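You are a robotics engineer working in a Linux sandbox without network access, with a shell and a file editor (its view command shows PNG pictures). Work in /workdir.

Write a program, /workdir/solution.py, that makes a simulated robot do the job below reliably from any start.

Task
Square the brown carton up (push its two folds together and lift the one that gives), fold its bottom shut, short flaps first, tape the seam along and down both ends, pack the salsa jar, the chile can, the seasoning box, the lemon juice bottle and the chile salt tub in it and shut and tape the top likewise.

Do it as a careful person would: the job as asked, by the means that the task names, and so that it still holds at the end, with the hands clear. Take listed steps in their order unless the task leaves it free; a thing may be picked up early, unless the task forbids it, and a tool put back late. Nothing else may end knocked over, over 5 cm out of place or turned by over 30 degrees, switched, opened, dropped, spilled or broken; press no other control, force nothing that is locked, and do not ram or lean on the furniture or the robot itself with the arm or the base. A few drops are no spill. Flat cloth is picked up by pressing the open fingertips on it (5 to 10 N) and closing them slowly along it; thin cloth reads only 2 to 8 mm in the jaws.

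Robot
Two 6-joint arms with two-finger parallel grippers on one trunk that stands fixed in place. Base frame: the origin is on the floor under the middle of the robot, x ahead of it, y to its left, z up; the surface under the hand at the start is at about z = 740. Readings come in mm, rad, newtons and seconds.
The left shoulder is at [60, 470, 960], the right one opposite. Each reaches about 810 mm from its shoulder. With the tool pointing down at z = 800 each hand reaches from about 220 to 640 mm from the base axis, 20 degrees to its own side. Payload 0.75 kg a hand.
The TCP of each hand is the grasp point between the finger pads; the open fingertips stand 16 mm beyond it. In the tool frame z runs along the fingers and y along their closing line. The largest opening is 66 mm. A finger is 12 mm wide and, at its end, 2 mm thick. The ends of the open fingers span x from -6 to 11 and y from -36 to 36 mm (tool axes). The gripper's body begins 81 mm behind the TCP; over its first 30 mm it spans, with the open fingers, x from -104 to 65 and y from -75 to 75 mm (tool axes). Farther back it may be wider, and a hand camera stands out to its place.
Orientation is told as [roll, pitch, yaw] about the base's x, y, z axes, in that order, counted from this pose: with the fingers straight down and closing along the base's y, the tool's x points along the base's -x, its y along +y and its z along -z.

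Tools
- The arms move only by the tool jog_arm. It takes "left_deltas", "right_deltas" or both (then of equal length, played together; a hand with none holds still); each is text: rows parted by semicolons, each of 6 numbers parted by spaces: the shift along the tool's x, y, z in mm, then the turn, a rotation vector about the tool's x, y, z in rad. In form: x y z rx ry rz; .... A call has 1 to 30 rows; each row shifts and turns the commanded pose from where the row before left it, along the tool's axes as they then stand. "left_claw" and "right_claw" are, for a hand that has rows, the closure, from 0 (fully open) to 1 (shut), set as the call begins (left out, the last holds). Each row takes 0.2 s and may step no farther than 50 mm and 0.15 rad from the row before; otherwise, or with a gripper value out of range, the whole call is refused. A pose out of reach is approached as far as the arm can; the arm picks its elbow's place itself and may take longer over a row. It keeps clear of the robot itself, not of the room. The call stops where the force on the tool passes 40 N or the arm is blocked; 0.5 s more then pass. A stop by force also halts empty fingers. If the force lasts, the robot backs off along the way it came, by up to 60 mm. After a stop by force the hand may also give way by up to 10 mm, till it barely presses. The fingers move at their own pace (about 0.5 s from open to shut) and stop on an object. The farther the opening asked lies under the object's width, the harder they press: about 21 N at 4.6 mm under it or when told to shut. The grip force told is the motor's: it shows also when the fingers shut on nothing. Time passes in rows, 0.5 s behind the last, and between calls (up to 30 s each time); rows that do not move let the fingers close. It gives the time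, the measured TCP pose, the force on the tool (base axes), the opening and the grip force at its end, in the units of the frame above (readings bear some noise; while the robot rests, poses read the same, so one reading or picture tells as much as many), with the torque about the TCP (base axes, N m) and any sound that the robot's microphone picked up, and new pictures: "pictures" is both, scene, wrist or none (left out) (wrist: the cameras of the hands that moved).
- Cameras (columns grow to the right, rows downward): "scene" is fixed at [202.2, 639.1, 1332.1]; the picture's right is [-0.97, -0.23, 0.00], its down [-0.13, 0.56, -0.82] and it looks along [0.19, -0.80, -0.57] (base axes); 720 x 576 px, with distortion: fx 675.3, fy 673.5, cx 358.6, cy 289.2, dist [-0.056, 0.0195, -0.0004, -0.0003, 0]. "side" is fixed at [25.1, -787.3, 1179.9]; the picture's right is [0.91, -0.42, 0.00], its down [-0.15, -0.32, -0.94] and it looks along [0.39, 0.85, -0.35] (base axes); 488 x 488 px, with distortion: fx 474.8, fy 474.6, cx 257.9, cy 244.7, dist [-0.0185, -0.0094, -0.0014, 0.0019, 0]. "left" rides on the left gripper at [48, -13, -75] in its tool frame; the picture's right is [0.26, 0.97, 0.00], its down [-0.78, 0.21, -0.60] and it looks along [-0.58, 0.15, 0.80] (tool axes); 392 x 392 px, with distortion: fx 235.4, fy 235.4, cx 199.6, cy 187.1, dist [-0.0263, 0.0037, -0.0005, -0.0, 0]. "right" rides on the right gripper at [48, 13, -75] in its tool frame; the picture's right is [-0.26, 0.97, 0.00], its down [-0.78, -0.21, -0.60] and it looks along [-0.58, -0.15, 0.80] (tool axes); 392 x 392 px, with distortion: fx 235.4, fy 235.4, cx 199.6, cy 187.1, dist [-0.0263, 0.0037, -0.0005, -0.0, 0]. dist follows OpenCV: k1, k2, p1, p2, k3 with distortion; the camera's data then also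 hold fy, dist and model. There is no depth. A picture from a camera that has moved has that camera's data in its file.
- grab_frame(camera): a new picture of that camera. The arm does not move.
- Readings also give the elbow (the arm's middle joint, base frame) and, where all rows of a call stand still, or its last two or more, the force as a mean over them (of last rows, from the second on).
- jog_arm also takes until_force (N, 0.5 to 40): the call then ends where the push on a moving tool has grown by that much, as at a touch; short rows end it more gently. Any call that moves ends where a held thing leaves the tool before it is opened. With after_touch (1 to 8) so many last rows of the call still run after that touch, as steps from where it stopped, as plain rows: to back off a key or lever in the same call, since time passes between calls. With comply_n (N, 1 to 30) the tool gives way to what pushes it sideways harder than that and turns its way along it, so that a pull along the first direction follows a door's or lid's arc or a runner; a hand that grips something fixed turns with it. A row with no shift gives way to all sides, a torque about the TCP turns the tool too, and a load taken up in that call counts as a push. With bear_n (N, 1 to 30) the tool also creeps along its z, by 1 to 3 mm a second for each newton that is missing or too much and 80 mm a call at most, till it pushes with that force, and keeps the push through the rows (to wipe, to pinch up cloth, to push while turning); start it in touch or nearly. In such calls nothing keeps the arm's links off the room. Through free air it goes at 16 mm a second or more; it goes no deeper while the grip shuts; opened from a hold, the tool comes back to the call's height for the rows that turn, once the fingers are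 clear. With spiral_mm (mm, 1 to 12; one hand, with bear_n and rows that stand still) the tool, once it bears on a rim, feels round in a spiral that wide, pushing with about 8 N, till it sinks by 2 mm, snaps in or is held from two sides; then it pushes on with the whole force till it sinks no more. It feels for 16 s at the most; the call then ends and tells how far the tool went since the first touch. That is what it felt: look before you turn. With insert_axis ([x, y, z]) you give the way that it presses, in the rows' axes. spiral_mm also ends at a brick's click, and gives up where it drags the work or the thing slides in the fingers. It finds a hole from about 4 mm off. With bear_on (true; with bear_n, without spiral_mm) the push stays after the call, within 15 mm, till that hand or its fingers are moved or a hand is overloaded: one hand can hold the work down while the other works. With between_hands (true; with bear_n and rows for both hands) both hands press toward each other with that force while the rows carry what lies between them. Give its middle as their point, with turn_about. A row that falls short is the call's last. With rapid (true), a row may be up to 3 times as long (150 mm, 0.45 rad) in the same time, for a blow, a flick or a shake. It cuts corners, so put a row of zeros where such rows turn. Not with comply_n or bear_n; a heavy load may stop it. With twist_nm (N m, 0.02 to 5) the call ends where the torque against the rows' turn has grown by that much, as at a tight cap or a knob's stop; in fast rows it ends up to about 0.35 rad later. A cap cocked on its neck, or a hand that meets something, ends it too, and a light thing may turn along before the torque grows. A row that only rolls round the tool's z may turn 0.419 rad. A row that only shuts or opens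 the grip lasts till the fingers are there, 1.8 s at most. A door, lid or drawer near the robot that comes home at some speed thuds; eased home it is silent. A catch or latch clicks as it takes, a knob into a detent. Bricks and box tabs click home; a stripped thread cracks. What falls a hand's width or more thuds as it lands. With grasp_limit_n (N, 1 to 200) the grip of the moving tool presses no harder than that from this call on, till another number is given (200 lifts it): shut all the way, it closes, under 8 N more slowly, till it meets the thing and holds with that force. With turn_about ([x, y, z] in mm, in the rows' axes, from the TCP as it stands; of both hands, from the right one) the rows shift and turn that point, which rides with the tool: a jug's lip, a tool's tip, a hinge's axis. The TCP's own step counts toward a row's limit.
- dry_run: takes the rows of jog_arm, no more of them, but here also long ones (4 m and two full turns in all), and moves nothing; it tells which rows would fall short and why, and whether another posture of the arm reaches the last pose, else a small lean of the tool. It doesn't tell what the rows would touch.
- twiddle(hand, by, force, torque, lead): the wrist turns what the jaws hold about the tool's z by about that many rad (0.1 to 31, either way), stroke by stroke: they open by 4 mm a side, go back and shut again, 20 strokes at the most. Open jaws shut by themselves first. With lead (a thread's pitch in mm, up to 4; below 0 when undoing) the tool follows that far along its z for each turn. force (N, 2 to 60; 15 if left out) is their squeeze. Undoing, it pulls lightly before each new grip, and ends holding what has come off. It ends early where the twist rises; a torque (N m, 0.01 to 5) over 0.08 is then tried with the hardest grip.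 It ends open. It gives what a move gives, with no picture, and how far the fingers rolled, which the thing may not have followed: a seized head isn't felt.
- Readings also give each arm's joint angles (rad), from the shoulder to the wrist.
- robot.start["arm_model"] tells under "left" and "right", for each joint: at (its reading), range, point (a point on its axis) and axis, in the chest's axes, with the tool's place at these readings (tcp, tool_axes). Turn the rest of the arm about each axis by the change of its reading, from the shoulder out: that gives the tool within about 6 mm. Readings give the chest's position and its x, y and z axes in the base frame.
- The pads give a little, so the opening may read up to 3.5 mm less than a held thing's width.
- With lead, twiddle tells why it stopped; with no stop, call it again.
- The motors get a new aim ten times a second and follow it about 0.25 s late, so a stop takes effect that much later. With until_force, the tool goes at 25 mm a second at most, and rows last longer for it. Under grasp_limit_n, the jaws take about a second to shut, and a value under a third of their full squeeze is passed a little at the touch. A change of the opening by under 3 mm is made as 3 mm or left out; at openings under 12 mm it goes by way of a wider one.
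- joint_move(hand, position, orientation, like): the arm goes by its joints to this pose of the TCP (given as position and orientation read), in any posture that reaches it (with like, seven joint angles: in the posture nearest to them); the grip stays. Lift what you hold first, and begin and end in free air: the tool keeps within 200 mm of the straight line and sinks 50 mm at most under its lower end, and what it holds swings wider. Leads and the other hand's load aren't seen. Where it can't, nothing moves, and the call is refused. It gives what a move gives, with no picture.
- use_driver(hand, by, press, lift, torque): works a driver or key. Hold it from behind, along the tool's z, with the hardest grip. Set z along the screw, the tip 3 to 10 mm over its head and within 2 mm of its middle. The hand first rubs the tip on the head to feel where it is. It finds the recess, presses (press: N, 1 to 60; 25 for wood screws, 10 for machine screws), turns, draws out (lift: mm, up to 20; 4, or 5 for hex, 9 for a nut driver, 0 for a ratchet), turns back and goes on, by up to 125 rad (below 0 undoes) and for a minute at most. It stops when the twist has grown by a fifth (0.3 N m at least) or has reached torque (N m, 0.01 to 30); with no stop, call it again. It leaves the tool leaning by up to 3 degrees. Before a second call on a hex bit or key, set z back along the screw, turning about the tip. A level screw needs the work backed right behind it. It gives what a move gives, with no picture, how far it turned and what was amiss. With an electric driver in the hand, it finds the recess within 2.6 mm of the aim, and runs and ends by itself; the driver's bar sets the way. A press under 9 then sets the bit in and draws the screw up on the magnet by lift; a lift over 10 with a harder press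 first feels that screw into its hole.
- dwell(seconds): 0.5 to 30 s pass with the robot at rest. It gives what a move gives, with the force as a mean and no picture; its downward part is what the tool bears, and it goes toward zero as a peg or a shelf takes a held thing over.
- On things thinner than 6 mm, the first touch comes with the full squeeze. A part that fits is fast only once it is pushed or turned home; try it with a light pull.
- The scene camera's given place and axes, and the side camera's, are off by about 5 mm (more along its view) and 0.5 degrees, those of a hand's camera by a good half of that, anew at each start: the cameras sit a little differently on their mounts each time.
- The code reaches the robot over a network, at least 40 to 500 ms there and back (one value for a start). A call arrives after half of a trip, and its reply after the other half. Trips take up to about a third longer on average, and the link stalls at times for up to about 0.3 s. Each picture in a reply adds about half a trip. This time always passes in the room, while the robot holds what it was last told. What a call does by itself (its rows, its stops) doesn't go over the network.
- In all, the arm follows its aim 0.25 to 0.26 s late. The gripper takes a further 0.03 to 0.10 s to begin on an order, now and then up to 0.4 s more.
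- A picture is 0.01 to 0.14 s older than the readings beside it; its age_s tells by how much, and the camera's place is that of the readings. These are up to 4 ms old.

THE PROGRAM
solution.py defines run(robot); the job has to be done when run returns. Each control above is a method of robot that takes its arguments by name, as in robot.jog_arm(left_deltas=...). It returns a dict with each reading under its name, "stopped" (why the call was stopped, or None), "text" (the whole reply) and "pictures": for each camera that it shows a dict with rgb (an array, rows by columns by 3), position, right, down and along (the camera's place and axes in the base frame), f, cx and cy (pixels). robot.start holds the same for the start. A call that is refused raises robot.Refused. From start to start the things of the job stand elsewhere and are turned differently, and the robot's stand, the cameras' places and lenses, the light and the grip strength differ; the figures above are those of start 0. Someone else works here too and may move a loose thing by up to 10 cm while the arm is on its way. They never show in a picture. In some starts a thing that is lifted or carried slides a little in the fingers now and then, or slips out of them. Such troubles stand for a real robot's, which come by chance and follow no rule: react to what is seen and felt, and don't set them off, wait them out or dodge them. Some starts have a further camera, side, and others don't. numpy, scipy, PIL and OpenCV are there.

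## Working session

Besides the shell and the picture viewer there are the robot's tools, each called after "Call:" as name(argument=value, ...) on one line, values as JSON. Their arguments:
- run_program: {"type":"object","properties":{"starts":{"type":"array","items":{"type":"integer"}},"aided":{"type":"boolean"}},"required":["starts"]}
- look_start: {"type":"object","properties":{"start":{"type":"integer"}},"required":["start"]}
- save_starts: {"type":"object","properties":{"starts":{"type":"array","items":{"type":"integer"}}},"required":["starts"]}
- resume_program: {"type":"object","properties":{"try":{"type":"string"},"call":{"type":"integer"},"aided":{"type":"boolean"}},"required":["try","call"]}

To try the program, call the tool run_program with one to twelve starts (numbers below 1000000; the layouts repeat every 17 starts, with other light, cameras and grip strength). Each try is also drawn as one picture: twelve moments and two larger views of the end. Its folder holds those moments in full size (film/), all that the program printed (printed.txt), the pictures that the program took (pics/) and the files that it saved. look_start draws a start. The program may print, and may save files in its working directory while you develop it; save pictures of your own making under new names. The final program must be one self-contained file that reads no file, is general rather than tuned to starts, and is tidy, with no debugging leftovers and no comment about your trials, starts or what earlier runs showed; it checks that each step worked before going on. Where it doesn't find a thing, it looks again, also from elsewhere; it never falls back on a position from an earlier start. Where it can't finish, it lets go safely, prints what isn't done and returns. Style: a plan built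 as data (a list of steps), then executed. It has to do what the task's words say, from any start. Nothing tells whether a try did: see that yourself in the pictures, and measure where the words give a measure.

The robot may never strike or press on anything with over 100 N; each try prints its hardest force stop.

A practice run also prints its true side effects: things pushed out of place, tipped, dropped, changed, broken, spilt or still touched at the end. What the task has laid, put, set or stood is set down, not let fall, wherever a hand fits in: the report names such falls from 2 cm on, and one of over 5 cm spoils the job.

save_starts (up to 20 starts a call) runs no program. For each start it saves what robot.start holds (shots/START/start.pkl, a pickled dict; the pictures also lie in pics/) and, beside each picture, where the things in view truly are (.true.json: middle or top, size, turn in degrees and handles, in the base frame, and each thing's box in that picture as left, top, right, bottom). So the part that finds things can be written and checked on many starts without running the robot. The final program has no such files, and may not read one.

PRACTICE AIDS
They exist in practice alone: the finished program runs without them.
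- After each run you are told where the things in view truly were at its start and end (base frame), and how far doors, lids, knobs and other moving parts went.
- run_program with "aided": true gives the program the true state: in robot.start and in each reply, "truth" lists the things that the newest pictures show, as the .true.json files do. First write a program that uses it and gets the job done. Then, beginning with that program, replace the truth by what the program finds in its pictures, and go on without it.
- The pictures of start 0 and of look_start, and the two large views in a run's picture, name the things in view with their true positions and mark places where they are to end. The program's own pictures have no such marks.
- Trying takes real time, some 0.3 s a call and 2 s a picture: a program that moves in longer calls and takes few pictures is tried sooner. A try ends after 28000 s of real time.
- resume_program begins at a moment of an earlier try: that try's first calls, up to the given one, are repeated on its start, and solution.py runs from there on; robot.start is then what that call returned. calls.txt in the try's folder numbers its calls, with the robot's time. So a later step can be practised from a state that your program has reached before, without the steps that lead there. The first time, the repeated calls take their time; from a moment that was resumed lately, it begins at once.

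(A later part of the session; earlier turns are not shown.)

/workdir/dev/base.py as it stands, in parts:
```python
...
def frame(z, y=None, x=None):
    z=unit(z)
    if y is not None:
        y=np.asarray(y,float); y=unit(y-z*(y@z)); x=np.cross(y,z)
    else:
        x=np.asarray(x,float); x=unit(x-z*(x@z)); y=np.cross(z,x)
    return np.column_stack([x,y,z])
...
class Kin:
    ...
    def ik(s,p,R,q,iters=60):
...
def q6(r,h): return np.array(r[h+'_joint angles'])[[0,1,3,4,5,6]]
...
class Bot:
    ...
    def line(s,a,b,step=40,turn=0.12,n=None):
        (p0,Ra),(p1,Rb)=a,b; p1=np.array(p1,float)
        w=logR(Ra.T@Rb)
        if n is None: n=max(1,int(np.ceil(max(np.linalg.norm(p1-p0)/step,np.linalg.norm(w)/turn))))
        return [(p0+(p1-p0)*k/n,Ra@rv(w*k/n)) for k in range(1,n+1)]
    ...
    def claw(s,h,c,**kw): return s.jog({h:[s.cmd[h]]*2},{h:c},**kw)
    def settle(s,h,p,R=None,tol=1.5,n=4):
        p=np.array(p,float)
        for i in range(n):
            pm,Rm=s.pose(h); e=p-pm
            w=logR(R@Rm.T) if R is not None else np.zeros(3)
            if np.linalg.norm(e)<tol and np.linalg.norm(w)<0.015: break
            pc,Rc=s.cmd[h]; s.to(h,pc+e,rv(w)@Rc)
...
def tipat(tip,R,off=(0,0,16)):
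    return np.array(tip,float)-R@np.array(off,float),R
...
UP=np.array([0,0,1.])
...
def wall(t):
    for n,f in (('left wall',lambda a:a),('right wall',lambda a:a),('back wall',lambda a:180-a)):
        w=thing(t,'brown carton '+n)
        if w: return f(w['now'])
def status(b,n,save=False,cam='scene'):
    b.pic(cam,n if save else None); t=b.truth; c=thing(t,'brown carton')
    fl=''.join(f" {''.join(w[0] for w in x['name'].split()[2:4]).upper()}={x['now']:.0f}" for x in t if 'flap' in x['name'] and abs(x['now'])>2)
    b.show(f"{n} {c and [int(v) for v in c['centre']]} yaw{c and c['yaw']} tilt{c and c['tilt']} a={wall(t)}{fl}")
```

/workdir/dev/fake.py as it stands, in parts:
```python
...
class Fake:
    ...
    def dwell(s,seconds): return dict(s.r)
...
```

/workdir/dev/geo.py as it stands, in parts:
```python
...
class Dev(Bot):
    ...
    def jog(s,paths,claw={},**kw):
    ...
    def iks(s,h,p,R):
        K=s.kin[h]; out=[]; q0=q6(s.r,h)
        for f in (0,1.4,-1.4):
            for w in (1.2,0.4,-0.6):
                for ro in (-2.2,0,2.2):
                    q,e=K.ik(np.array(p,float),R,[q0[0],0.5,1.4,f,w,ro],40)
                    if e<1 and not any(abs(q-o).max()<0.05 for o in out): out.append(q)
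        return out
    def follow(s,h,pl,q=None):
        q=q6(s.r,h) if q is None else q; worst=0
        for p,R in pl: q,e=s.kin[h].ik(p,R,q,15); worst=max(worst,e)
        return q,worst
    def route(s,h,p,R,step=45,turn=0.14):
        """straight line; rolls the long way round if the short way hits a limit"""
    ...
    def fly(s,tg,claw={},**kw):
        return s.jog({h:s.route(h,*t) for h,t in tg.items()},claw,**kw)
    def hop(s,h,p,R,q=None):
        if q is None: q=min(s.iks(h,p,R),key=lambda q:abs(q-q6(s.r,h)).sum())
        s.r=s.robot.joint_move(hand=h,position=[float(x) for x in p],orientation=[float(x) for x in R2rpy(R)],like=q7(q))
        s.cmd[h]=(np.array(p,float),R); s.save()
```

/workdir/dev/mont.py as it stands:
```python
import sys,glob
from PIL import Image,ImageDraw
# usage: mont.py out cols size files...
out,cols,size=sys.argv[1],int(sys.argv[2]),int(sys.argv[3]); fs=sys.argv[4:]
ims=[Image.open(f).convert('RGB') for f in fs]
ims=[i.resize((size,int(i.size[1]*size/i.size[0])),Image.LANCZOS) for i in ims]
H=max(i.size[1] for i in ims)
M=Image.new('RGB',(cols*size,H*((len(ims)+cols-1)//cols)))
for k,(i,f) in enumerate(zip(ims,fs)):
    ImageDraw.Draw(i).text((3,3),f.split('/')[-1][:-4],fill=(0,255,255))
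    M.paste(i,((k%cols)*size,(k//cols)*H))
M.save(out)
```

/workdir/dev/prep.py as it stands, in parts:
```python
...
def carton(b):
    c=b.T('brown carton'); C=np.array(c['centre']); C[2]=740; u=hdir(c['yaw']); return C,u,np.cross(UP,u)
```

Call:
resume_program(try="044_start7", call=175, aided=true)

```text
start 7: the program ran to its end; ended at 451 s after 19 calls; force stops 0; side effects: kit salsa is still touched; kit chiles is still touched; kit mix is still touched; kit juice is still touched; kit salt is still touched; picture: runs/045_start7/film.png
truly, at the start (base frame, mm): brown carton middle [315.0, 75.0, 742.0], turned -90.0 degrees; salsa jar middle [417.0, 287.0, 778.0], turned 28.0 degrees; brown carton inside top [268.0, 75.0, 813.0], turned -90.0 degrees; chile can middle [499.0, 32.0, 770.0], turned 83.0 degrees; seasoning box middle [526.0, 219.0, 779.0], turned 67.0 degrees; lemon juice bottle middle [474.0, -83.0, 782.0], turned -48.0 degrees; chile salt tub middle [490.0, -160.0, 781.0], turned -90.0 degrees; brown carton back wall middle [315.0, -65.0, 751.0], turned to 178.0 degrees (shut 90.0, open 0.0); brown carton back top flap middle [404.0, -65.0, 751.0], turned to 0.0 degrees (shut 90.0, open 0.0); brown carton back bottom flap middle [226.0, -65.0, 751.0], turned to 0.0 degrees (shut 90.0, open 0.0); red tape gun middle [356.0, -283.0, 769.0], turned 5.0 degrees; brown carton front top flap middle [404.0, 75.0, 742.0], turned to 0.0 degrees (shut 90.0, open 0.0); brown carton left wall middle [315.0, 110.0, 748.0], turned to 2.0 degrees (shut 90.0, open 0.0); brown carton left top flap middle [400.0, 110.0, 748.0], turned to 0.0 degrees (shut 90.0, open 0.0); brown carton front bottom flap middle [226.0, 75.0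, 742.0], turned to 0.0 degrees (shut 90.0, open 0.0); brown carton left bottom flap middle [230.0, 110.0, 748.0], turned to 0.0 degrees (shut 90.0, open 0.0)
truly, at the end (base frame, mm): brown carton middle [299.0, 95.0, 742.0], turned -87.0 degrees; salsa jar middle [61.0, 243.0, 871.0], turned -35.0 degrees; chile can middle [97.0, 63.0, 863.0], turned 43.0 degrees; seasoning box middle [22.0, 145.0, 872.0], turned 85.0 degrees; lemon juice bottle middle [75.0, -116.0, 875.0], turned -1.0 degrees; chile salt tub middle [67.0, -231.0, 874.0], turned -34.0 degrees; brown carton left top flap middle [375.0, 184.0, 813.0], turned to 32.5 degrees (shut 90.0, open 0.0); brown carton left wall middle [294.0, 199.0, 814.0], turned to 87.4 degrees (shut 90.0, open 0.0); brown carton right wall middle [304.0, -14.0, 814.0], turned to 87.4 degrees (shut 90.0, open 0.0); brown carton right top flap middle [389.0, -10.0, 813.0], turned to 0.1 degrees (shut 90.0, open 0.0); brown carton right bottom flap middle [220.0, -19.0, 813.0], turned to -0.4 degrees (shut 90.0, open 0.0); brown carton back wall middle [300.0, 89.0, 885.0], turned to 92.6 degrees (shut 90.0, open 0.0); brown carton back top flap middle [388.0, 93.0, 886.0], turned to -1.4 degrees (shut 90.0, open 0.0); brown carton front top flap middle [388.0, 99.0, 742.0], turned to 0.0 degrees (shut 90.0, open 0.0); brown carton back bottom flap middle [211.0, 85.0, 885.0], turned to 0.7 degrees (shut 90.0, open 0.0); brown carton left bottom flap middle [210.0, 195.0, 814.0], turned to -0.3 degrees (shut 90.0, open 0.0)
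truly, parts that move: brown carton back wall turns from 90 (shut) to 0 (open) degrees: 178 at the start, 45 to 178 on the way, 92.6 at the end; brown carton back top flap turns from 90 (shut) to 0 (open) degrees: 0 at the start, -6.8 to 0.4 on the way, -1.4 at the end; brown carton back bottom flap turns from 90 (shut) to 0 (open) degrees: 0 at the start, 0 to 0.8 on the way, 0.7 at the end; brown carton front top flap turns from 90 (shut) to 0 (open) degrees: 0 at the start, 0 to 0 on the way, 0 at the end; brown carton left wall turns from 90 (shut) to 0 (open) degrees: 2 at the start, 2 to 135 on the way, 87.4 at the end; brown carton left top flap turns from 90 (shut) to 0 (open) degrees: 0 at the start, 0 to 60.9 on the way, 32.5 at the end; brown carton front bottom flap turns from 90 (shut) to 0 (open) degrees: 0 at the start, 0 to 1 on the way, 0.9 at the end; brown carton left bottom flap turns from 90 (shut) to 0 (open) degrees: 0 at the start, -0.3 to 0 on the way, -0.3 at the end
s [301, 98, 742] yaw-88.0 tilt0 a=96.3 t=409.9 | l p=[295. 390. 936.] d=[-1.  3.  1.] F=[ 1. -1.  0.] g=65.7 | r p=[314.  12. 894.] d=[  4. -16. -30.] F=[ 3.  8. 20.] g=65.9
ain [301, 97, 742] yaw-88.0 tilt0 a=96.1 LT=24 t=416.9 | l p=[395. 201. 820.] d=[-11.  -7.  -1.] F=[ 5.  4. -0.] g=0.0 | r p=[314.  11. 894.] d=[  4. -15. -29.] F=[ 0.  5. 21.] g=65.9
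aout [301, 97, 742] yaw-88.0 tilt0 a=96.1 LT=10 t=420.6 | l p=[398. 227. 821.] d=[-3.  4. -2.] F=[-1. -0.  1.] g=0.0 | r p=[314.  11. 894.] d=[  4. -15. -29.] F=[ 0.  4. 20.] g=65.9
bin [301, 97, 742] yaw-88.0 tilt0 a=96.1 LT=53 BT=-4 t=426.2 | l p=[379. 187. 820.] d=[-19. -14.  -1.] F=[-2.  7.  3.] g=0.0 | r p=[314.  10. 894.] d=[  4. -14. -30.] F=[-1.  2. 21.] g=65.9
bout [301, 97, 742] yaw-88.0 tilt0 a=96.0 LT=27 t=431.7 | l p=[396. 227. 816.] d=[-1.  4.  3.] F=[ 4. -2. -5.] g=0.0 | r p=[314.  10. 894.] d=[  4. -14. -30.] F=[-1.  3. 19.] g=65.9
cin [299, 96, 742] yaw-87.0 tilt0 a=96.2 LT=61 BT=-7 t=438.1 | l p=[367. 189. 816.] d=[-24. -16.   3.] F=[19.  4. -6.] g=0.0 | r p=[314.  10. 894.] d=[  4. -14. -29.] F=[-2. -0. 21.] g=65.9
cout [299, 95, 742] yaw-87.0 tilt0 a=96.2 LT=33 t=444.3 | l p=[398. 227. 817.] d=[-2.  4.  2.] F=[ 2. -1. -2.] g=0.0 | r p=[314.  10. 894.] d=[  4. -14. -29.] F=[-2.  1. 20.] g=65.9
free [299, 95, 742] yaw-87.0 tilt0 a=87.4 LT=32 t=449.8 | l p=[396. 268. 815.] d=[-2.  3.  4.] F=[ 4.  0. -4.] g=0.0 | r p=[319. -76. 938.] d=[-1.  2.  7.] F=[ 7.  9. -2.] g=65.7
```

```bash
cd /workdir
python3 dev/mont.py pics/m.png 2 720 runs/045_start7/{bin,cin,cout,free}.png; tail -1 runs/045_start7/calls.txt
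```

```text
194 450.2 s grab_frame
```

View /workdir/pics/m.png

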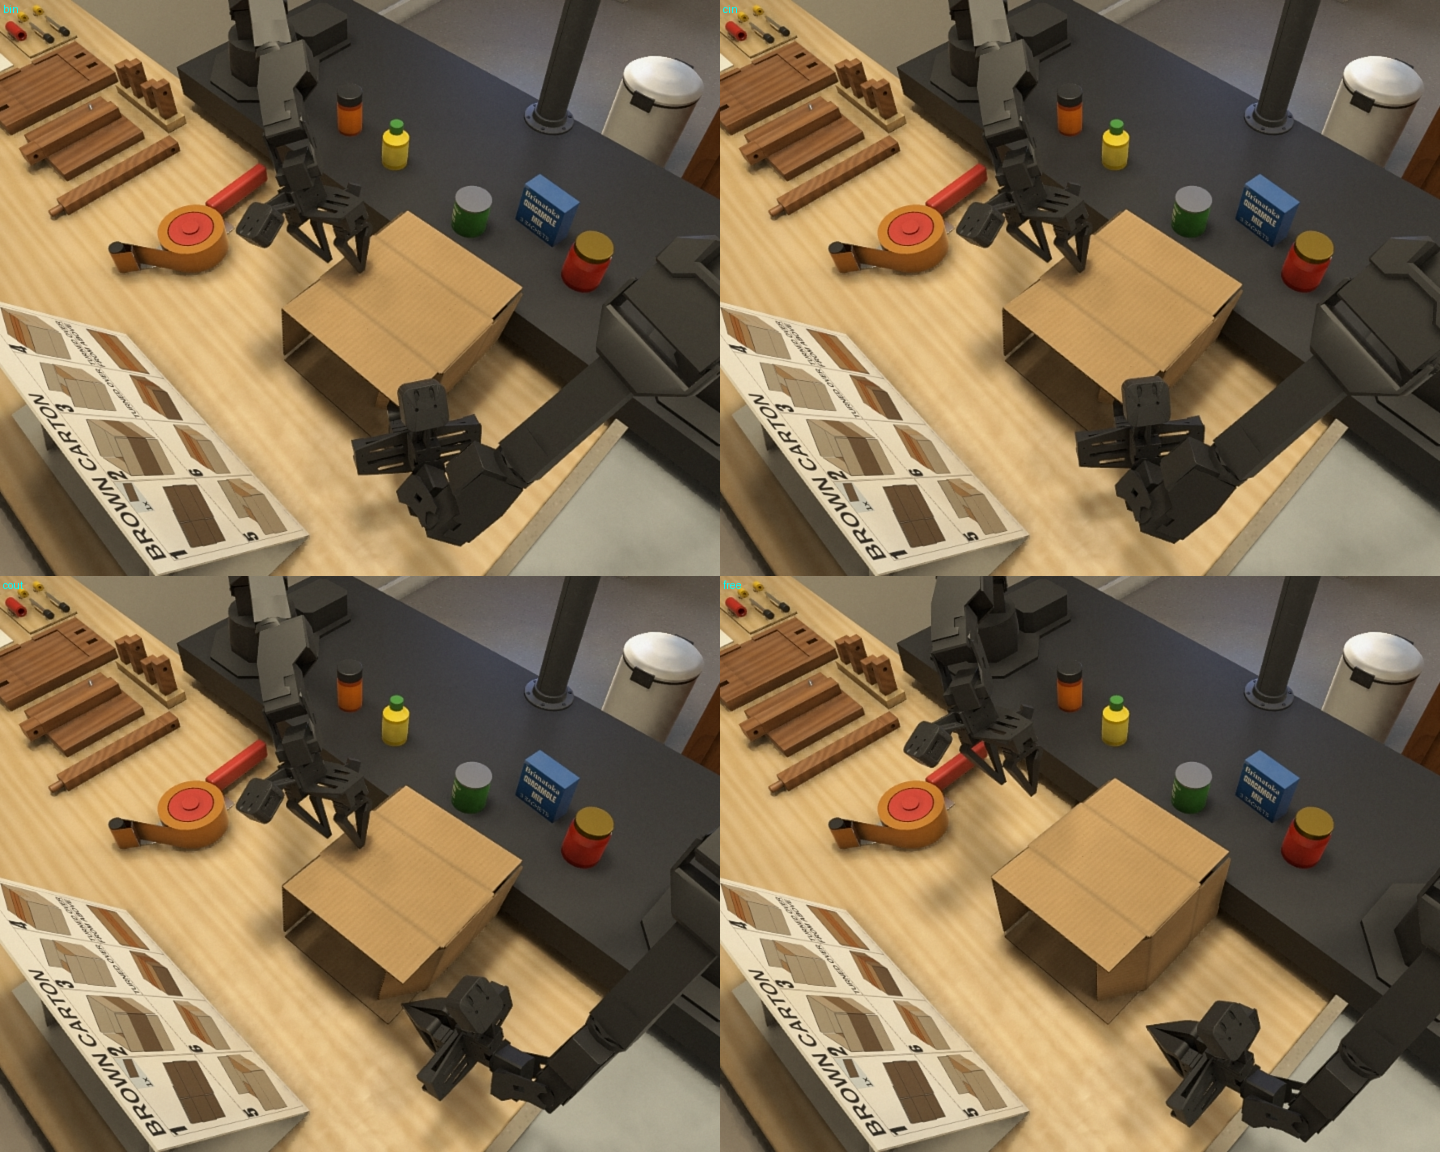

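```bash
cd /workdir; cat > solution.py <<'E'
import sys; sys.path.insert(0,'/workdir/dev')
from prep import *
def run(robot):
    b=Dev(robot)
    st=lambda n,s=False: status(b,n,s)
    st('s'); C,u,v=carton(b)
    # flap stiffness: left hand presses the back top flap down while the right holds; same path in free air first
    R=frame(-UP+0.3*u,x=-v)
    for dz in(60,0):
        P=C+108*v-20*u+(150+dz)*UP
        b.fly({'left':tipat(P+25*UP,R)},{'left':1}); b.to('left',*tipat(P+5*UP,R),step=10)
        for z in(0,10,20,30,40):
            b.to('left',*tipat(P-z*UP-z*z/130*v,R),step=5); b.r=robot.dwell(seconds=0.5); st(f'{dz} {z}')
        b.to('left',*tipat(P+40*UP,R),step=10)
    b.by('left',(0,100,40))
    b.by('right',(0,0,60),step=10); b.by('right',(0,-60,20)); st('free',True)
E
python3 dev/fake.py 044 409.5 | grep -E "IK|COLL"
```

```text
(no output)
```

Call:
resume_program(try="044_start7", call=175, aided=true)

```text
start 7: the program ran to its end; ended at 462 s after 41 calls; force stops 0; side effects: kit salsa is still touched; kit chiles is still touched; kit mix is still touched; kit juice is still touched; kit salt is still touched; picture: runs/046_start7/film.png
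truly, at the start (base frame, mm): brown carton middle [315.0, 75.0, 742.0], turned -90.0 degrees; salsa jar middle [417.0, 287.0, 778.0], turned 28.0 degrees; brown carton inside top [268.0, 75.0, 813.0], turned -90.0 degrees; chile can middle [499.0, 32.0, 770.0], turned 83.0 degrees; seasoning box middle [526.0, 219.0, 779.0], turned 67.0 degrees; lemon juice bottle middle [474.0, -83.0, 782.0], turned -48.0 degrees; chile salt tub middle [490.0, -160.0, 781.0], turned -90.0 degrees; brown carton back wall middle [315.0, -65.0, 751.0], turned to 178.0 degrees (shut 90.0, open 0.0); brown carton back top flap middle [404.0, -65.0, 751.0], turned to 0.0 degrees (shut 90.0, open 0.0); brown carton back bottom flap middle [226.0, -65.0, 751.0], turned to 0.0 degrees (shut 90.0, open 0.0); red tape gun middle [356.0, -283.0, 769.0], turned 5.0 degrees; brown carton front top flap middle [404.0, 75.0, 742.0], turned to 0.0 degrees (shut 90.0, open 0.0); brown carton left wall middle [315.0, 110.0, 748.0], turned to 2.0 degrees (shut 90.0, open 0.0); brown carton left top flap middle [400.0, 110.0, 748.0], turned to 0.0 degrees (shut 90.0, open 0.0); brown carton front bottom flap middle [226.0, 75.0, 742.0], turned to 0.0 degrees (shut 90.0, open 0.0); brown carton left bottom flap middle [230.0, 110.0, 748.0], turned to 0.0 degrees (shut 90.0, open 0.0)
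truly, at the end (base frame, mm): brown carton middle [302.0, 96.0, 742.0], turned -88.0 degrees; salsa jar middle [61.0, 243.0, 871.0], turned -35.0 degrees; chile can middle [97.0, 63.0, 863.0], turned 43.0 degrees; seasoning box middle [22.0, 145.0, 872.0], turned 85.0 degrees; lemon juice bottle middle [75.0, -116.0, 875.0], turned -1.0 degrees; chile salt tub middle [67.0, -231.0, 874.0], turned -34.0 degrees; brown carton right wall middle [305.0, -12.0, 814.0], turned to 88.7 degrees (shut 90.0, open 0.0); brown carton right top flap middle [390.0, -10.0, 813.0], turned to 0.1 degrees (shut 90.0, open 0.0); brown carton right bottom flap middle [220.0, -15.0, 813.0], turned to -0.4 degrees (shut 90.0, open 0.0); brown carton back top flap middle [390.0, 96.0, 879.0], turned to 11.1 degrees (shut 90.0, open 0.0); brown carton left top flap middle [383.0, 204.0, 814.0], turned to -0.3 degrees (shut 90.0, open 0.0); brown carton back wall middle [302.0, 93.0, 885.0], turned to 91.3 degrees (shut 90.0, open 0.0); brown carton back bottom flap middle [213.0, 90.0, 885.0], turned to 0.7 degrees (shut 90.0, open 0.0); brown carton left wall middle [298.0, 201.0, 814.0], turned to 88.7 degrees (shut 90.0, open 0.0); brown carton left bottom flap middle [213.0, 198.0, 814.0], turned to 1.0 degrees (shut 90.0, open 0.0); brown carton front top flap middle [390.0, 99.0, 742.0], turned to 0.0 degrees (shut 90.0, open 0.0)
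truly, parts that move: brown carton back wall turns from 90 (shut) to 0 (open) degrees: 178 at the start, 83.7 to 178 on the way, 91.3 at the end; brown carton back top flap turns from 90 (shut) to 0 (open) degrees: 0 at the start, 0 to 26 on the way, 11.1 at the end; brown carton back bottom flap turns from 90 (shut) to 0 (open) degrees: 0 at the start, 0 to 0.7 on the way, 0.7 at the end; brown carton front top flap turns from 90 (shut) to 0 (open) degrees: 0 at the start, 0 to 0 on the way, 0 at the end; brown carton left wall turns from 90 (shut) to 0 (open) degrees: 2 at the start, 2 to 96.3 on the way, 88.7 at the end; brown carton left top flap turns from 90 (shut) to 0 (open) degrees: 0 at the start, -0.3 to 0 on the way, -0.3 at the end; brown carton front bottom flap turns from 90 (shut) to 0 (open) degrees: 0 at the start, 0 to 0.9 on the way, 0.9 at the end; brown carton left bottom flap turns from 90 (shut) to 0 (open) degrees: 0 at the start, 0 to 1 on the way, 1 at the end
s [301, 98, 742] yaw-88.0 tilt0 a=96.3 t=409.9 | l p=[295. 390. 936.] d=[-1.  3.  1.] F=[ 1. -1.  0.] g=65.7 | r p=[314.  12. 894.] d=[  4. -16. -30.] F=[ 3.  8. 20.] g=65.9
60 0 [301, 97, 742] yaw-88.0 tilt0 a=96.2 t=417.7 | l p=[407. 124. 970.] d=[ 1.  3. -5.] F=[ 1. -1.  4.] g=0.0 | r p=[314.  11. 894.] d=[  4. -15. -29.] F=[ 0.  5. 20.] g=65.9
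60 10 [301, 97, 742] yaw-88.0 tilt0 a=96.1 t=421.1 | l p=[407. 125. 959.] d=[ 0.  2. -3.] F=[ 0. -1.  4.] g=0.0 | r p=[314.  11. 894.] d=[  4. -15. -29.] F=[-0.  5. 19.] g=65.9
60 20 [301, 97, 742] yaw-88.0 tilt0 a=96.1 t=424.7 | l p=[407. 125. 948.] d=[-2.  1. -3.] F=[ 1. -0.  4.] g=0.0 | r p=[314.  11. 894.] d=[  4. -15. -29.] F=[-0.  4. 19.] g=65.9
60 30 [301, 97, 742] yaw-88.0 tilt0 a=96.1 t=428.1 | l p=[403. 127. 936.] d=[-2. -0. -1.] F=[ 2. -1.  4.] g=0.0 | r p=[314.  11. 894.] d=[  4. -14. -29.] F=[-1.  4. 20.] g=65.9
60 40 [301, 97, 742] yaw-88.0 tilt0 a=96.1 t=431.6 | l p=[398. 127. 926.] d=[-2. -1. -1.] F=[ 3. -3.  3.] g=0.0 | r p=[315.  11. 894.] d=[  4. -14. -29.] F=[-1.  3. 19.] g=65.9
0 0 [301, 97, 742] yaw-88.0 tilt0 a=96.1 t=440.1 | l p=[409. 124. 910.] d=[-1.  2. -4.] F=[ 1. -1.  4.] g=0.0 | r p=[315.  10. 894.] d=[  3. -14. -29.] F=[-1.  2. 19.] g=65.9
0 10 [301, 96, 742] yaw-88.0 tilt0 a=96.1 t=443.5 | l p=[409. 125. 899.] d=[-1.  2. -4.] F=[-1.  0.  3.] g=0.0 | r p=[315.  10. 894.] d=[  3. -14. -29.] F=[-1.  2. 19.] g=65.9
0 20 [301, 96, 742] yaw-88.0 tilt0 a=96.1 BT=7 t=446.8 | l p=[408. 125. 893.] d=[-3.  2. -8.] F=[ 1. -0.  7.] g=0.0 | r p=[315.  10. 894.] d=[  3. -14. -29.] F=[-1.  2. 19.] g=65.9
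0 30 [301, 96, 742] yaw-88.0 tilt0 a=96.2 BT=15 t=450.2 | l p=[407. 125. 887.] d=[ -6.   1. -11.] F=[ 3. -2. 10.] g=0.0 | r p=[315.  10. 894.] d=[  3. -14. -30.] F=[-1.  2. 19.] g=65.9
0 40 [301, 96, 742] yaw-88.0 tilt0 a=96.2 BT=26 t=453.7 | l p=[404. 125. 878.] d=[ -9.   1. -13.] F=[ 2.  0. 12.] g=0.0 | r p=[315.  10. 894.] d=[  3. -14. -30.] F=[-2.  2. 19.] g=65.9
free [302, 96, 742] yaw-88.0 tilt0 a=88.7 BT=11 t=461.6 | l p=[408. 225. 976.] d=[-0.  2.  9.] F=[10. -5. -0.] g=0.0 | r p=[316. -66. 937.] d=[2. 3. 8.] F=[ 8. 10. -0.] g=65.7
```

```bash
cd /workdir
cat >> dev/prep.py <<'E'
def side_R(u,v,s,psi,lean):
    """hand on side s (+1 right, -1 left) pointing at the short wall; wrist offset psi from up toward far"""
    o=UP*np.cos(rad(psi))+v*np.sin(rad(psi))
    return frame(-s*u*np.sin(rad(lean))-o*np.cos(rad(lean)),x=-o)
def roll_over(b,M,M2,u,v,psi0,dpsi,st,lift=50,lean=65,sq=12,claw=0.2,u2=None):
    S={'left':-1,'right':1}
    def at(M,psi,d,u=u,v=v): return {h:tipat(M+s*u*(109+d),side_R(u,v,s,psi,lean),(6,0,16)) for h,s in S.items()}
    b.fly(at(M+90*UP,psi0,35),{h:claw for h in S}); b.go(at(M,psi0,25),step=15)
    for h,t in at(M,psi0,15).items(): b.settle(h,*t,tol=2,n=2)
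    off={h:b.cmd[h][0]-at(M,psi0,15)[h][0] for h in S}
    def go(t,**k): b.go({h:(p+off[h],R) for h,(p,R) in t.items()},**k)
    go(at(M,psi0,-sq),step=4); st('squeeze',True)
    top=max(M[2],M2[2])+lift
    go(at(np.r_[M[:2],top],psi0,-sq),step=10); st('lifted',True)
    for k in range(1,7):
        P=M+(M2-M)*k/6; go(at(np.r_[P[:2],top],psi0+dpsi*k/6,-sq),turn=0.08,step=10)
        if k%3==0: st(f'turn{k}',True)
    go(at(M2-6*UP,psi0+dpsi,-sq),step=6); st('down',True)
    go(at(M2-6*UP,psi0+dpsi,35),step=6); st('open',True)
E
cat > solution.py <<'E'
import sys; sys.path.insert(0,'/workdir/dev')
from prep import *
def run(robot):
    b=Dev(robot)
    st=lambda n,s=False: status(b,n,s)
    st('s'); C,u,v=carton(b)
    oR=(0,-34,16)
    R=b.cmd['right'][1]
    CR=C+105*u
    def arc(a,r=120): return tipat(CR+4*UP+r*(u*np.cos(rad(a))+UP*np.sin(rad(a))),R,oR)
    for a in(125,110,90,70,55): b.to('right',*arc(a,134),step=10)
    b.by('right',50*u); st('back',True)
    if wall(b.truth)<83: return
    C,u,v=carton(b)
    roll_over(b,C+72*UP,np.array([310,40,863.]),u,v,-35,90,st)
E
python3 dev/fake.py 046 461.6 | grep -E "IK|COLL"; python3 dev/fake.py 043 203.8 | grep -E "IK|COLL"
```

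```text
s back squeeze lifted   IK left 55 [0.44 0.01 2.58 1.9  0.9  3.05]
  IK right 71 [0.88 0.3  2.12 2.14 0.63 3.05]
  IK left 132 [0.43 0.06 2.48 1.72 0.93 3.05]
  IK right 160 [0.81 0.31 2.07 1.87 0.71 3.05]
  IK left 198 [0.42 0.13 2.38 1.59 1.01 3.05]
  IK right 231 [0.74 0.35 2.02 1.69 0.84 3.05]
turn3   IK left 254 [0.41 0.22 2.28 1.52 1.11 3.05]
  IK right 286 [0.68 0.4  1.96 1.59 0.98 3.05]
  IK left 303 [0.4  0.31 2.19 1.48 1.22 3.05]
  IK right 333 [0.62 0.46 1.91 1.54 1.13 3.05]
  IK left 347 [0.41 0.41 2.11 1.49 1.33 3.05]
  IK right 373 [0.58 0.53 1.87 1.53 1.27 3.05]
turn6   IK left 343 [0.41 0.57 2.1  1.53 1.32 3.05]
  IK right 370 [0.58 0.67 1.86 1.57 1.27 3.05]
down   IK left 314 [0.28 0.54 2.17 1.42 1.37 3.05]
  IK right 344 [0.48 0.63 1.95 1.5  1.32 3.05]
s back squeeze lifted   IK left 55 [ 0.3  -0.03  2.64  1.81  0.96  3.05]
  IK right 92 [0.91 0.39 1.96 2.05 0.59 3.05]
  IK left 129 [0.33 0.02 2.54 1.67 0.97 3.05]
  IK right 178 [0.84 0.39 1.94 1.8  0.7  3.05]
  IK left 193 [0.35 0.09 2.43 1.58 1.03 3.05]
  IK right 244 [0.76 0.41 1.91 1.63 0.84 3.05]
turn3   IK left 249 [0.37 0.18 2.33 1.52 1.11 3.05]
  IK right 296 [0.69 0.45 1.87 1.55 1.   3.05]
  IK left 299 [0.39 0.28 2.24 1.51 1.21 3.05]
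  IK right 339 [0.63 0.5  1.84 1.51 1.16 3.05]
  IK left 343 [0.41 0.38 2.16 1.52 1.31 3.05]
  IK right 378 [0.57 0.55 1.82 1.5  1.3  3.05]
turn6   IK left 339 [0.41 0.55 2.15 1.57 1.3  3.05]
  IK right 374 [0.57 0.69 1.81 1.53 1.29 3.05]
down   IK left 308 [0.28 0.53 2.22 1.46 1.35 3.05]
  IK right 349 [0.47 0.65 1.9  1.46 1.35 3.05]
```

```bash
cd /workdir; cat >> dev/geo.py <<'E'
    def score(s,h,q,pl):
        K=s.kin[h]; m=9
        for p,R in pl:
            q,e=K.ik(p,R,q,30)
            if e>2: return -e
            m=min(m,(q-K.lim[:,0]).min(),(K.lim[:,1]-q).min(),abs(q[4])*1.5)
        return m
    def enter(s,h,pl,claw=None):
        """go to pl[0] in a posture from which pl can be followed"""
        pl=[pl[0]]+sum([s.line(a,b_,25,0.12) for a,b_ in zip(pl,pl[1:])],[])
        r=s.route(h,*pl[0]); q,e=s.follow(h,r)
        if e<2 and s.score(h,q,pl)>0.25 and s.score(h,q6(s.r,h),r)>0.15:
            return s.jog({h:r},{} if claw is None else {h:claw})
        Q=s.iks(h,*pl[0]); sc=[s.score(h,q,pl) for q in Q]
        q=Q[int(np.argmax([min(x,0.5)-0.01*abs(q-q6(s.r,h)).sum() for x,q in zip(sc,Q)]))]
        print('  hop',h,q,np.round(sc,2)); s.hop(h,*pl[0],q)
        if claw is not None: s.claw(h,claw)
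E
python3 - <<'E'
s=open('/workdir/dev/prep.py').read()
s=s.replace("b.fly(at(M+90*UP,psi0,35),{h:claw for h in S}); b.go","""
    for h in S: b.enter(h,[t[h] for t in(at(M+130*UP,psi0,55),at(M,psi0,0),at(M+lift*UP,psi0,0),at(M2+lift*UP,psi0+dpsi/2,0),at(M2+lift*UP,psi0+dpsi,0),at(M2,psi0+dpsi,0))],claw)
    b.go""")
open('/workdir/dev/prep.py','w').write(s)
E
sed -i "s/b.by('right',50\*u); st/b.by('right',50*u); b.by('right',100*UP); st/" solution.py
python3 dev/fake.py 043 203.8; python3 -c "
import pickle,numpy as np
print(np.array(pickle.load(open('/workdir/shots/7/start.pkl','rb'))['arm_model']['left']['range']))"
```

```text
s back   hop left [-0.14 -0.22  2.74 -1.63 -1.17  0.01] [0.33]
  hop right [ 0.86  0.23  2.16 -0.92 -0.62 -0.03] [0.52]
squeeze lifted turn3 turn6 down open [[-3.05433  3.05433]
 [-1.81514  1.22173]
 [ 0.       0.     ]
 [ 0.03491  3.10669]
 [-3.05433  3.05433]
 [-1.8326   2.19911]
 [-3.05433  3.05433]]
```

Call:
resume_program(try="043_start7", call=134, aided=true)

```text
start 7: the program ran to its end; ended at 217 s after 9 calls; force stops 0; side effects: kit salsa is still touched; kit chiles is still touched; kit mix is still touched; kit juice is still touched; kit salt is still touched; picture: runs/047_start7/film.png
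truly, at the start (base frame, mm): brown carton middle [315.0, 75.0, 742.0], turned -90.0 degrees; salsa jar middle [417.0, 287.0, 778.0], turned 28.0 degrees; brown carton inside top [268.0, 75.0, 813.0], turned -90.0 degrees; chile can middle [499.0, 32.0, 770.0], turned 83.0 degrees; seasoning box middle [526.0, 219.0, 779.0], turned 67.0 degrees; lemon juice bottle middle [474.0, -83.0, 782.0], turned -48.0 degrees; chile salt tub middle [490.0, -160.0, 781.0], turned -90.0 degrees; brown carton back wall middle [315.0, -65.0, 751.0], turned to 178.0 degrees (shut 90.0, open 0.0); brown carton back top flap middle [404.0, -65.0, 751.0], turned to 0.0 degrees (shut 90.0, open 0.0); brown carton back bottom flap middle [226.0, -65.0, 751.0], turned to 0.0 degrees (shut 90.0, open 0.0); red tape gun middle [356.0, -283.0, 769.0], turned 5.0 degrees; brown carton front top flap middle [404.0, 75.0, 742.0], turned to 0.0 degrees (shut 90.0, open 0.0); brown carton left wall middle [315.0, 110.0, 748.0], turned to 2.0 degrees (shut 90.0, open 0.0); brown carton left top flap middle [400.0, 110.0, 748.0], turned to 0.0 degrees (shut 90.0, open 0.0); brown carton front bottom flap middle [226.0, 75.0, 742.0], turned to 0.0 degrees (shut 90.0, open 0.0); brown carton left bottom flap middle [230.0, 110.0, 748.0], turned to 0.0 degrees (shut 90.0, open 0.0)
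truly, at the end (base frame, mm): brown carton middle [308.0, 141.0, 742.0], turned -86.0 degrees; salsa jar middle [61.0, 243.0, 871.0], turned -35.0 degrees; chile can middle [97.0, 63.0, 863.0], turned 43.0 degrees; seasoning box middle [22.0, 145.0, 872.0], turned 85.0 degrees; lemon juice bottle middle [75.0, -116.0, 875.0], turned -1.0 degrees; chile salt tub middle [67.0, -231.0, 874.0], turned -34.0 degrees; brown carton back wall middle [312.0, 66.0, 864.0], turned to 122.5 degrees (shut 90.0, open 0.0); brown carton right wall middle [317.0, -3.0, 802.0], turned to 57.5 degrees (shut 90.0, open 0.0); brown carton back top flap middle [401.0, 71.0, 863.0], turned to 0.4 degrees (shut 90.0, open 0.0); brown carton right top flap middle [401.0, 2.0, 802.0], turned to 0.1 degrees (shut 90.0, open 0.0); brown carton back bottom flap middle [224.0, 60.0, 863.0], turned to 0.8 degrees (shut 90.0, open 0.0); brown carton right bottom flap middle [232.0, -9.0, 801.0], turned to -0.5 degrees (shut 90.0, open 0.0); brown carton left wall middle [304.0, 210.0, 804.0], turned to 57.5 degrees (shut 90.0, open 0.0); brown carton left top flap middle [388.0, 215.0, 804.0], turned to 0.0 degrees (shut 90.0, open 0.0); brown carton left bottom flap middle [219.0, 204.0, 803.0], turned to 1.4 degrees (shut 90.0, open 0.0); red tape gun middle [356.0, -283.0, 769.0], turned 5.0 degrees
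truly, parts that move: brown carton back wall turns from 90 (shut) to 0 (open) degrees: 178 at the start, 45 to 178 on the way, 122.5 at the end; brown carton back top flap turns from 90 (shut) to 0 (open) degrees: 0 at the start, 0 to 0.4 on the way, 0.4 at the end; brown carton back bottom flap turns from 90 (shut) to 0 (open) degrees: 0 at the start, 0 to 0.8 on the way, 0.8 at the end; brown carton front top flap turns from 90 (shut) to 0 (open) degrees: 0 at the start, 0 to 0 on the way, 0 at the end; brown carton left wall turns from 90 (shut) to 0 (open) degrees: 2 at the start, 2 to 135 on the way, 57.5 at the end; brown carton left top flap turns from 90 (shut) to 0 (open) degrees: 0 at the start, 0 to 0 on the way, 0 at the end; brown carton front bottom flap turns from 90 (shut) to 0 (open) degrees: 0 at the start, 0 to 1 on the way, 1 at the end; brown carton left bottom flap turns from 90 (shut) to 0 (open) degrees: 0 at the start, 0 to 1.4 on the way, 1.4 at the end
s [307, 141, 742] yaw-86.0 tilt0 a=135.0 t=203.8 | l p=[294. 389. 934.] d=[1. 4. 4.] F=[ 4. -1. -6.] g=65.7 | r p=[301. 146. 858.] d=[ -2.  -2. -11.] F=[ -8. -19.   6.] g=65.7
back [308, 141, 742] yaw-86.0 tilt0 a=57.5 t=216.4 | l p=[295. 389. 935.] d=[-0.  3.  3.] F=[ 3.  0. -4.] g=65.7 | r p=[324. -64. 972.] d=[-1. -2. 10.] F=[ 2.  1. -6.] g=65.7
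```

```bash
cd /workdir
cat > solution.py <<'E'
import sys; sys.path.insert(0,'/workdir/dev')
from prep import *
def run(robot):
    b=Dev(robot)
    st=lambda n,s=False: status(b,n,s)
    b.by('right',(0,0,60),step=10); b.by('right',(0,-80,50)); st('free'); C,u,v=carton(b)
    roll_over(b,C+72*UP,np.array([310,20,863.]),u,v,-35,90,st)
    for t in b.truth:
        if 'carton' in t['name']: print(t['name'][12:],t.get('centre'),t.get('pivot'),t.get('axis'),t.get('now'))
E
python3 dev/fake.py 044 409.5
```

```text
free   hop left [-0.05 -0.2   2.72 -1.58 -1.14  0.01] [0.36]
  hop right [ 0.84  0.19  2.22 -0.9  -0.63 -0.06] [0.51]
squeeze lifted turn3 turn6 down open  [307.0, 126.0, 742.0] None None None
 inside None None None None
 back wall [301.0, 225.0, 844.0] [307.0, 121.0, 842.0] [-1.0, -0.06, 0.0] 45.0
 back top flap [390.0, 230.0, 844.0] [354.0, 228.0, 844.0] [-0.06, 1.0, 0.0] 0.4
 back bottom flap [212.0, 220.0, 844.0] [248.0, 222.0, 844.0] [0.06, -1.0, 0.0] 0.8
 front top flap [395.0, 131.0, 742.0] [360.0, 129.0, 742.0] [0.06, -1.0, 0.0] 0.0
 left wall [298.0, 282.0, 792.0] [295.0, 330.0, 843.0] [-1.0, -0.06, 0.0] 135.0
 left top flap [386.0, 175.0, 797.0] [350.0, 172.0, 797.0] [0.05, -0.62, -0.78] 0.0
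 front bottom flap [218.0, 121.0, 742.0] [254.0, 123.0, 742.0] [-0.06, 1.0, 0.0] 0.9
 left bottom flap [213.0, 291.0, 792.0] [248.0, 293.0, 792.0] [-0.04, 0.71, 0.71] 1.4
et [669.0, 5.0, 873.0] None None None
 right top flap [395.0, 75.0, 794.0] [359.0, 73.0, 794.0] [-0.04, 0.71, 0.71] 0.1
 right wall [310.0, 70.0, 794.0] [313.0, 22.0, 743.0] [-1.0, -0.06, 0.0] 135.0
 right bottom flap [225.0, 65.0, 794.0] [261.0, 67.0, 794.0] [0.04, -0.71, -0.71] -0.4
```

Call:
resume_program(try="044_start7", call=175, aided=true)

```text
start 7: the program ran to its end; ended at 457 s after 28 calls; force stops 0; side effects: kit salsa is still touched; kit chiles is still touched; kit mix is still touched; kit juice is still touched; kit salt is still touched; kit carton left top is still touched; picture: runs/048_start7/film.png
truly, at the start (base frame, mm): brown carton middle [315.0, 75.0, 742.0], turned -90.0 degrees; salsa jar middle [417.0, 287.0, 778.0], turned 28.0 degrees; brown carton inside top [268.0, 75.0, 813.0], turned -90.0 degrees; chile can middle [499.0, 32.0, 770.0], turned 83.0 degrees; seasoning box middle [526.0, 219.0, 779.0], turned 67.0 degrees; lemon juice bottle middle [474.0, -83.0, 782.0], turned -48.0 degrees; chile salt tub middle [490.0, -160.0, 781.0], turned -90.0 degrees; brown carton back wall middle [315.0, -65.0, 751.0], turned to 178.0 degrees (shut 90.0, open 0.0); brown carton back top flap middle [404.0, -65.0, 751.0], turned to 0.0 degrees (shut 90.0, open 0.0); brown carton back bottom flap middle [226.0, -65.0, 751.0], turned to 0.0 degrees (shut 90.0, open 0.0); red tape gun middle [356.0, -283.0, 769.0], turned 5.0 degrees; brown carton front top flap middle [404.0, 75.0, 742.0], turned to 0.0 degrees (shut 90.0, open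 0.0); brown carton left wall middle [315.0, 110.0, 748.0], turned to 2.0 degrees (shut 90.0, open 0.0); brown carton left top flap middle [400.0, 110.0, 748.0], turned to 0.0 degrees (shut 90.0, open 0.0); brown carton front bottom flap middle [226.0, 75.0, 742.0], turned to 0.0 degrees (shut 90.0, open 0.0); brown carton left bottom flap middle [230.0, 110.0, 748.0], turned to 0.0 degrees (shut 90.0, open 0.0)
truly, at the end (base frame, mm): brown carton middle [305.0, 232.0, 742.0], turned -61.0 degrees; salsa jar middle [61.0, 243.0, 871.0], turned -35.0 degrees; brown carton inside top [264.0, 208.0, 813.0], turned -61.0 degrees; chile can middle [97.0, 63.0, 863.0], turned 43.0 degrees; seasoning box middle [22.0, 145.0, 872.0], turned 85.0 degrees; lemon juice bottle middle [75.0, -116.0, 875.0], turned -1.0 degrees; chile salt tub middle [67.0, -231.0, 874.0], turned -34.0 degrees; brown carton back wall middle [366.0, 123.0, 810.0], turned to 152.6 degrees (shut 90.0, open 0.0); brown carton back bottom flap middle [288.0, 80.0, 810.0], turned to 0.8 degrees (shut 90.0, open 0.0); brown carton back top flap middle [443.0, 167.0, 809.0], turned to 1.6 degrees (shut 90.0, open 0.0); brown carton right wall middle [387.0, 85.0, 774.0], turned to 27.4 degrees (shut 90.0, open 0.0); brown carton left wall middle [284.0, 270.0, 778.0], turned to 27.4 degrees (shut 90.0, open 0.0); brown carton right bottom flap middle [313.0, 43.0, 774.0], turned to -0.4 degrees (shut 90.0, open 0.0); brown carton left bottom flap middle [210.0, 228.0, 777.0], turned to 1.1 degrees (shut 90.0, open 0.0); brown carton front bottom flap middle [228.0, 188.0, 742.0], turned to 0.5 degrees (shut 90.0, open 0.0); brown carton left top flap middle [358.0, 311.0, 777.0], turned to 0.9 degrees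 (shut 90.0, open 0.0)
truly, parts that move: brown carton back wall turns from 90 (shut) to 0 (open) degrees: 178 at the start, 83.7 to 178 on the way, 152.6 at the end; brown carton back top flap turns from 90 (shut) to 0 (open) degrees: 0 at the start, 0 to 6.7 on the way, 1.6 at the end; brown carton back bottom flap turns from 90 (shut) to 0 (open) degrees: 0 at the start, 0 to 0.8 on the way, 0.8 at the end; brown carton front top flap turns from 90 (shut) to 0 (open) degrees: 0 at the start, 0 to 0.7 on the way, 0.7 at the end; brown carton left wall turns from 90 (shut) to 0 (open) degrees: 2 at the start, 2 to 96.3 on the way, 27.4 at the end; brown carton left top flap turns from 90 (shut) to 0 (open) degrees: 0 at the start, 0 to 0.9 on the way, 0.9 at the end; brown carton front bottom flap turns from 90 (shut) to 0 (open) degrees: 0 at the start, 0 to 0.9 on the way, 0.5 at the end; brown carton left bottom flap turns from 90 (shut) to 0 (open) degrees: 0 at the start, 0 to 1.1 on the way, 1.1 at the end
free [301, 98, 742] yaw-88.0 tilt0 a=88.1 t=413.8 | l p=[295. 390. 936.] d=[-1.  3.  1.] F=[-0.  0.  0.] g=65.7 | r p=[319. -84. 969.] d=[-0.  1.  6.] F=[ 6. 10. -0.] g=65.7
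  hop left [ 0.1  -0.2   2.72 -1.46 -1.06  0.  ] [0.37]
  hop right [ 0.81  0.12  2.32 -0.88 -0.67 -0.1 ] [-26.2    0.52]
squeeze [307, 102, 742] yaw-84.0 tilt0 a=88.6 t=433.8 | l p=[294. 216. 815.] d=[ -1. -12.  11.] F=[ -4.  12. -10.] g=52.6 | r p=[313. -23. 818.] d=[-10.  17.  11.] F=[ -3. -16.   6.] g=52.6
lifted [310, 149, 742] yaw-81.0 tilt0 a=76.7 t=437.8 | l p=[291. 206. 920.] d=[ 2. -3.  7.] F=[ 0.  0. -9.] g=52.6 | r p=[301. -10. 912.] d=[ 1.  4. 18.] F=[ 1. -0. -9.] g=52.6
turn3 [310, 149, 742] yaw-81.0 tilt0 a=76.7 t=443.7 | l p=[304. 167. 924.] d=[ 3. -2.  5.] F=[-6.  3.  2.] g=52.6 | r p=[312. -48. 925.] d=[4. 3. 7.] F=[-8. -4.  2.] g=52.6
turn6 [308, 150, 742] yaw-81.0 tilt0 a=71.1 BT=7 t=449.8 | l p=[320. 128. 924.] d=[-1. -2.  0.] F=[-3.  3.  7.] g=52.6 | r p=[325. -86. 920.] d=[4. 2. 7.] F=[-8. -4.  4.] g=52.6
down [308, 194, 742] yaw-70.0 tilt0 a=31.4 t=453.5 | l p=[318. 126. 866.] d=[ 2. -0.  2.] F=[-2.  2.  7.] g=52.6 | r p=[325. -85. 866.] d=[4. 2. 5.] F=[-5. -4.  4.] g=52.6
open [305, 231, 742] yaw-61.0 tilt0 a=27.4 t=456.8 | l p=[315. 172. 859.] d=[2. 1. 9.] F=[ 6. -4. -8.] g=52.6 | r p=[ 327. -131.  857.] d=[ 3.  0. 14.] F=[ 7.  4. -9.] g=52.6
 [305.0, 231.0, 742.0] None None None
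 inside None None None None
 back wall [366.0, 123.0, 810.0] [417.0, 31.0, 808.0] [-0.87, -0.49, 0.0] 152.6
 back bottom flap [288.0, 80.0, 810.0] [320.0, 97.0, 810.0] [0.49, -0.87, 0.0] 0.8
 back top flap [443.0, 166.0, 809.0] [412.0, 149.0, 810.0] [-0.49, 0.87, 0.0] 1.6
 right wall [387.0, 85.0, 774.0] [357.0, 140.0, 744.0] [-0.87, -0.49, 0.0] 27.4
 left wall [284.0, 270.0, 778.0] [315.0, 215.0, 808.0] [-0.87, -0.49, 0.0] 27.4
 right bottom flap [313.0, 43.0, 774.0] [344.0, 61.0, 774.0] [-0.43, 0.77, -0.46] -0.4
 left bottom flap [210.0, 228.0, 777.0] [241.0, 246.0, 778.0] [0.43, -0.77, 0.46] 1.1
 front bottom flap [228.0, 188.0, 742.0] [259.0, 206.0, 742.0] [-0.49, 0.87, 0.0] 0.5
 left top flap [358.0, 311.0, 777.0] [327.0, 294.0, 778.0] [-0.43, 0.77, -0.46] 0.9
```

```bash
cd /workdir; python3 dev/mont.py pics/m.png 2 720 runs/048_start7/{squeeze,lifted}.png; ls runs/048_start7/film; tail -32 runs/048_start7/calls.txt | tr '\n' ';'
```

```text
00_410s.png
01_410s.png
02_414s.png
03_414s.png
04_434s.png
05_438s.png
06_444s.png
07_450s.png
08_454s.png
09_454s.png
10_457s.png
11_457s.png
172 405.9 s jog_arm;173 407.7 s jog_arm;174 409.5 s jog_arm;175 409.9 s grab_frame;176 412.2 s jog_arm;177 413.8 s jog_arm;178 414.1 s grab_frame;179 418.2 s joint_move;180 419.7 s jog_arm;181 422.8 s joint_move;182 424.1 s jog_arm;183 426.9 s jog_arm;184 428.0 s jog_arm;185 429.1 s jog_arm;186 430.2 s jog_arm;187 431.4 s jog_arm;188 433.8 s jog_arm;189 434.2 s grab_frame;190 437.8 s jog_arm;191 438.2 s grab_frame;192 440.4 s jog_arm;193 442.0 s jog_arm;194 443.7 s jog_arm;195 444.1 s grab_frame;196 446.3 s jog_arm;197 448.1 s jog_arm;198 449.8 s jog_arm;199 450.2 s grab_frame;200 453.5 s jog_arm;201 453.8 s grab_frame;202 456.8 s jog_arm;203 457.2 s grab_frame;
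```

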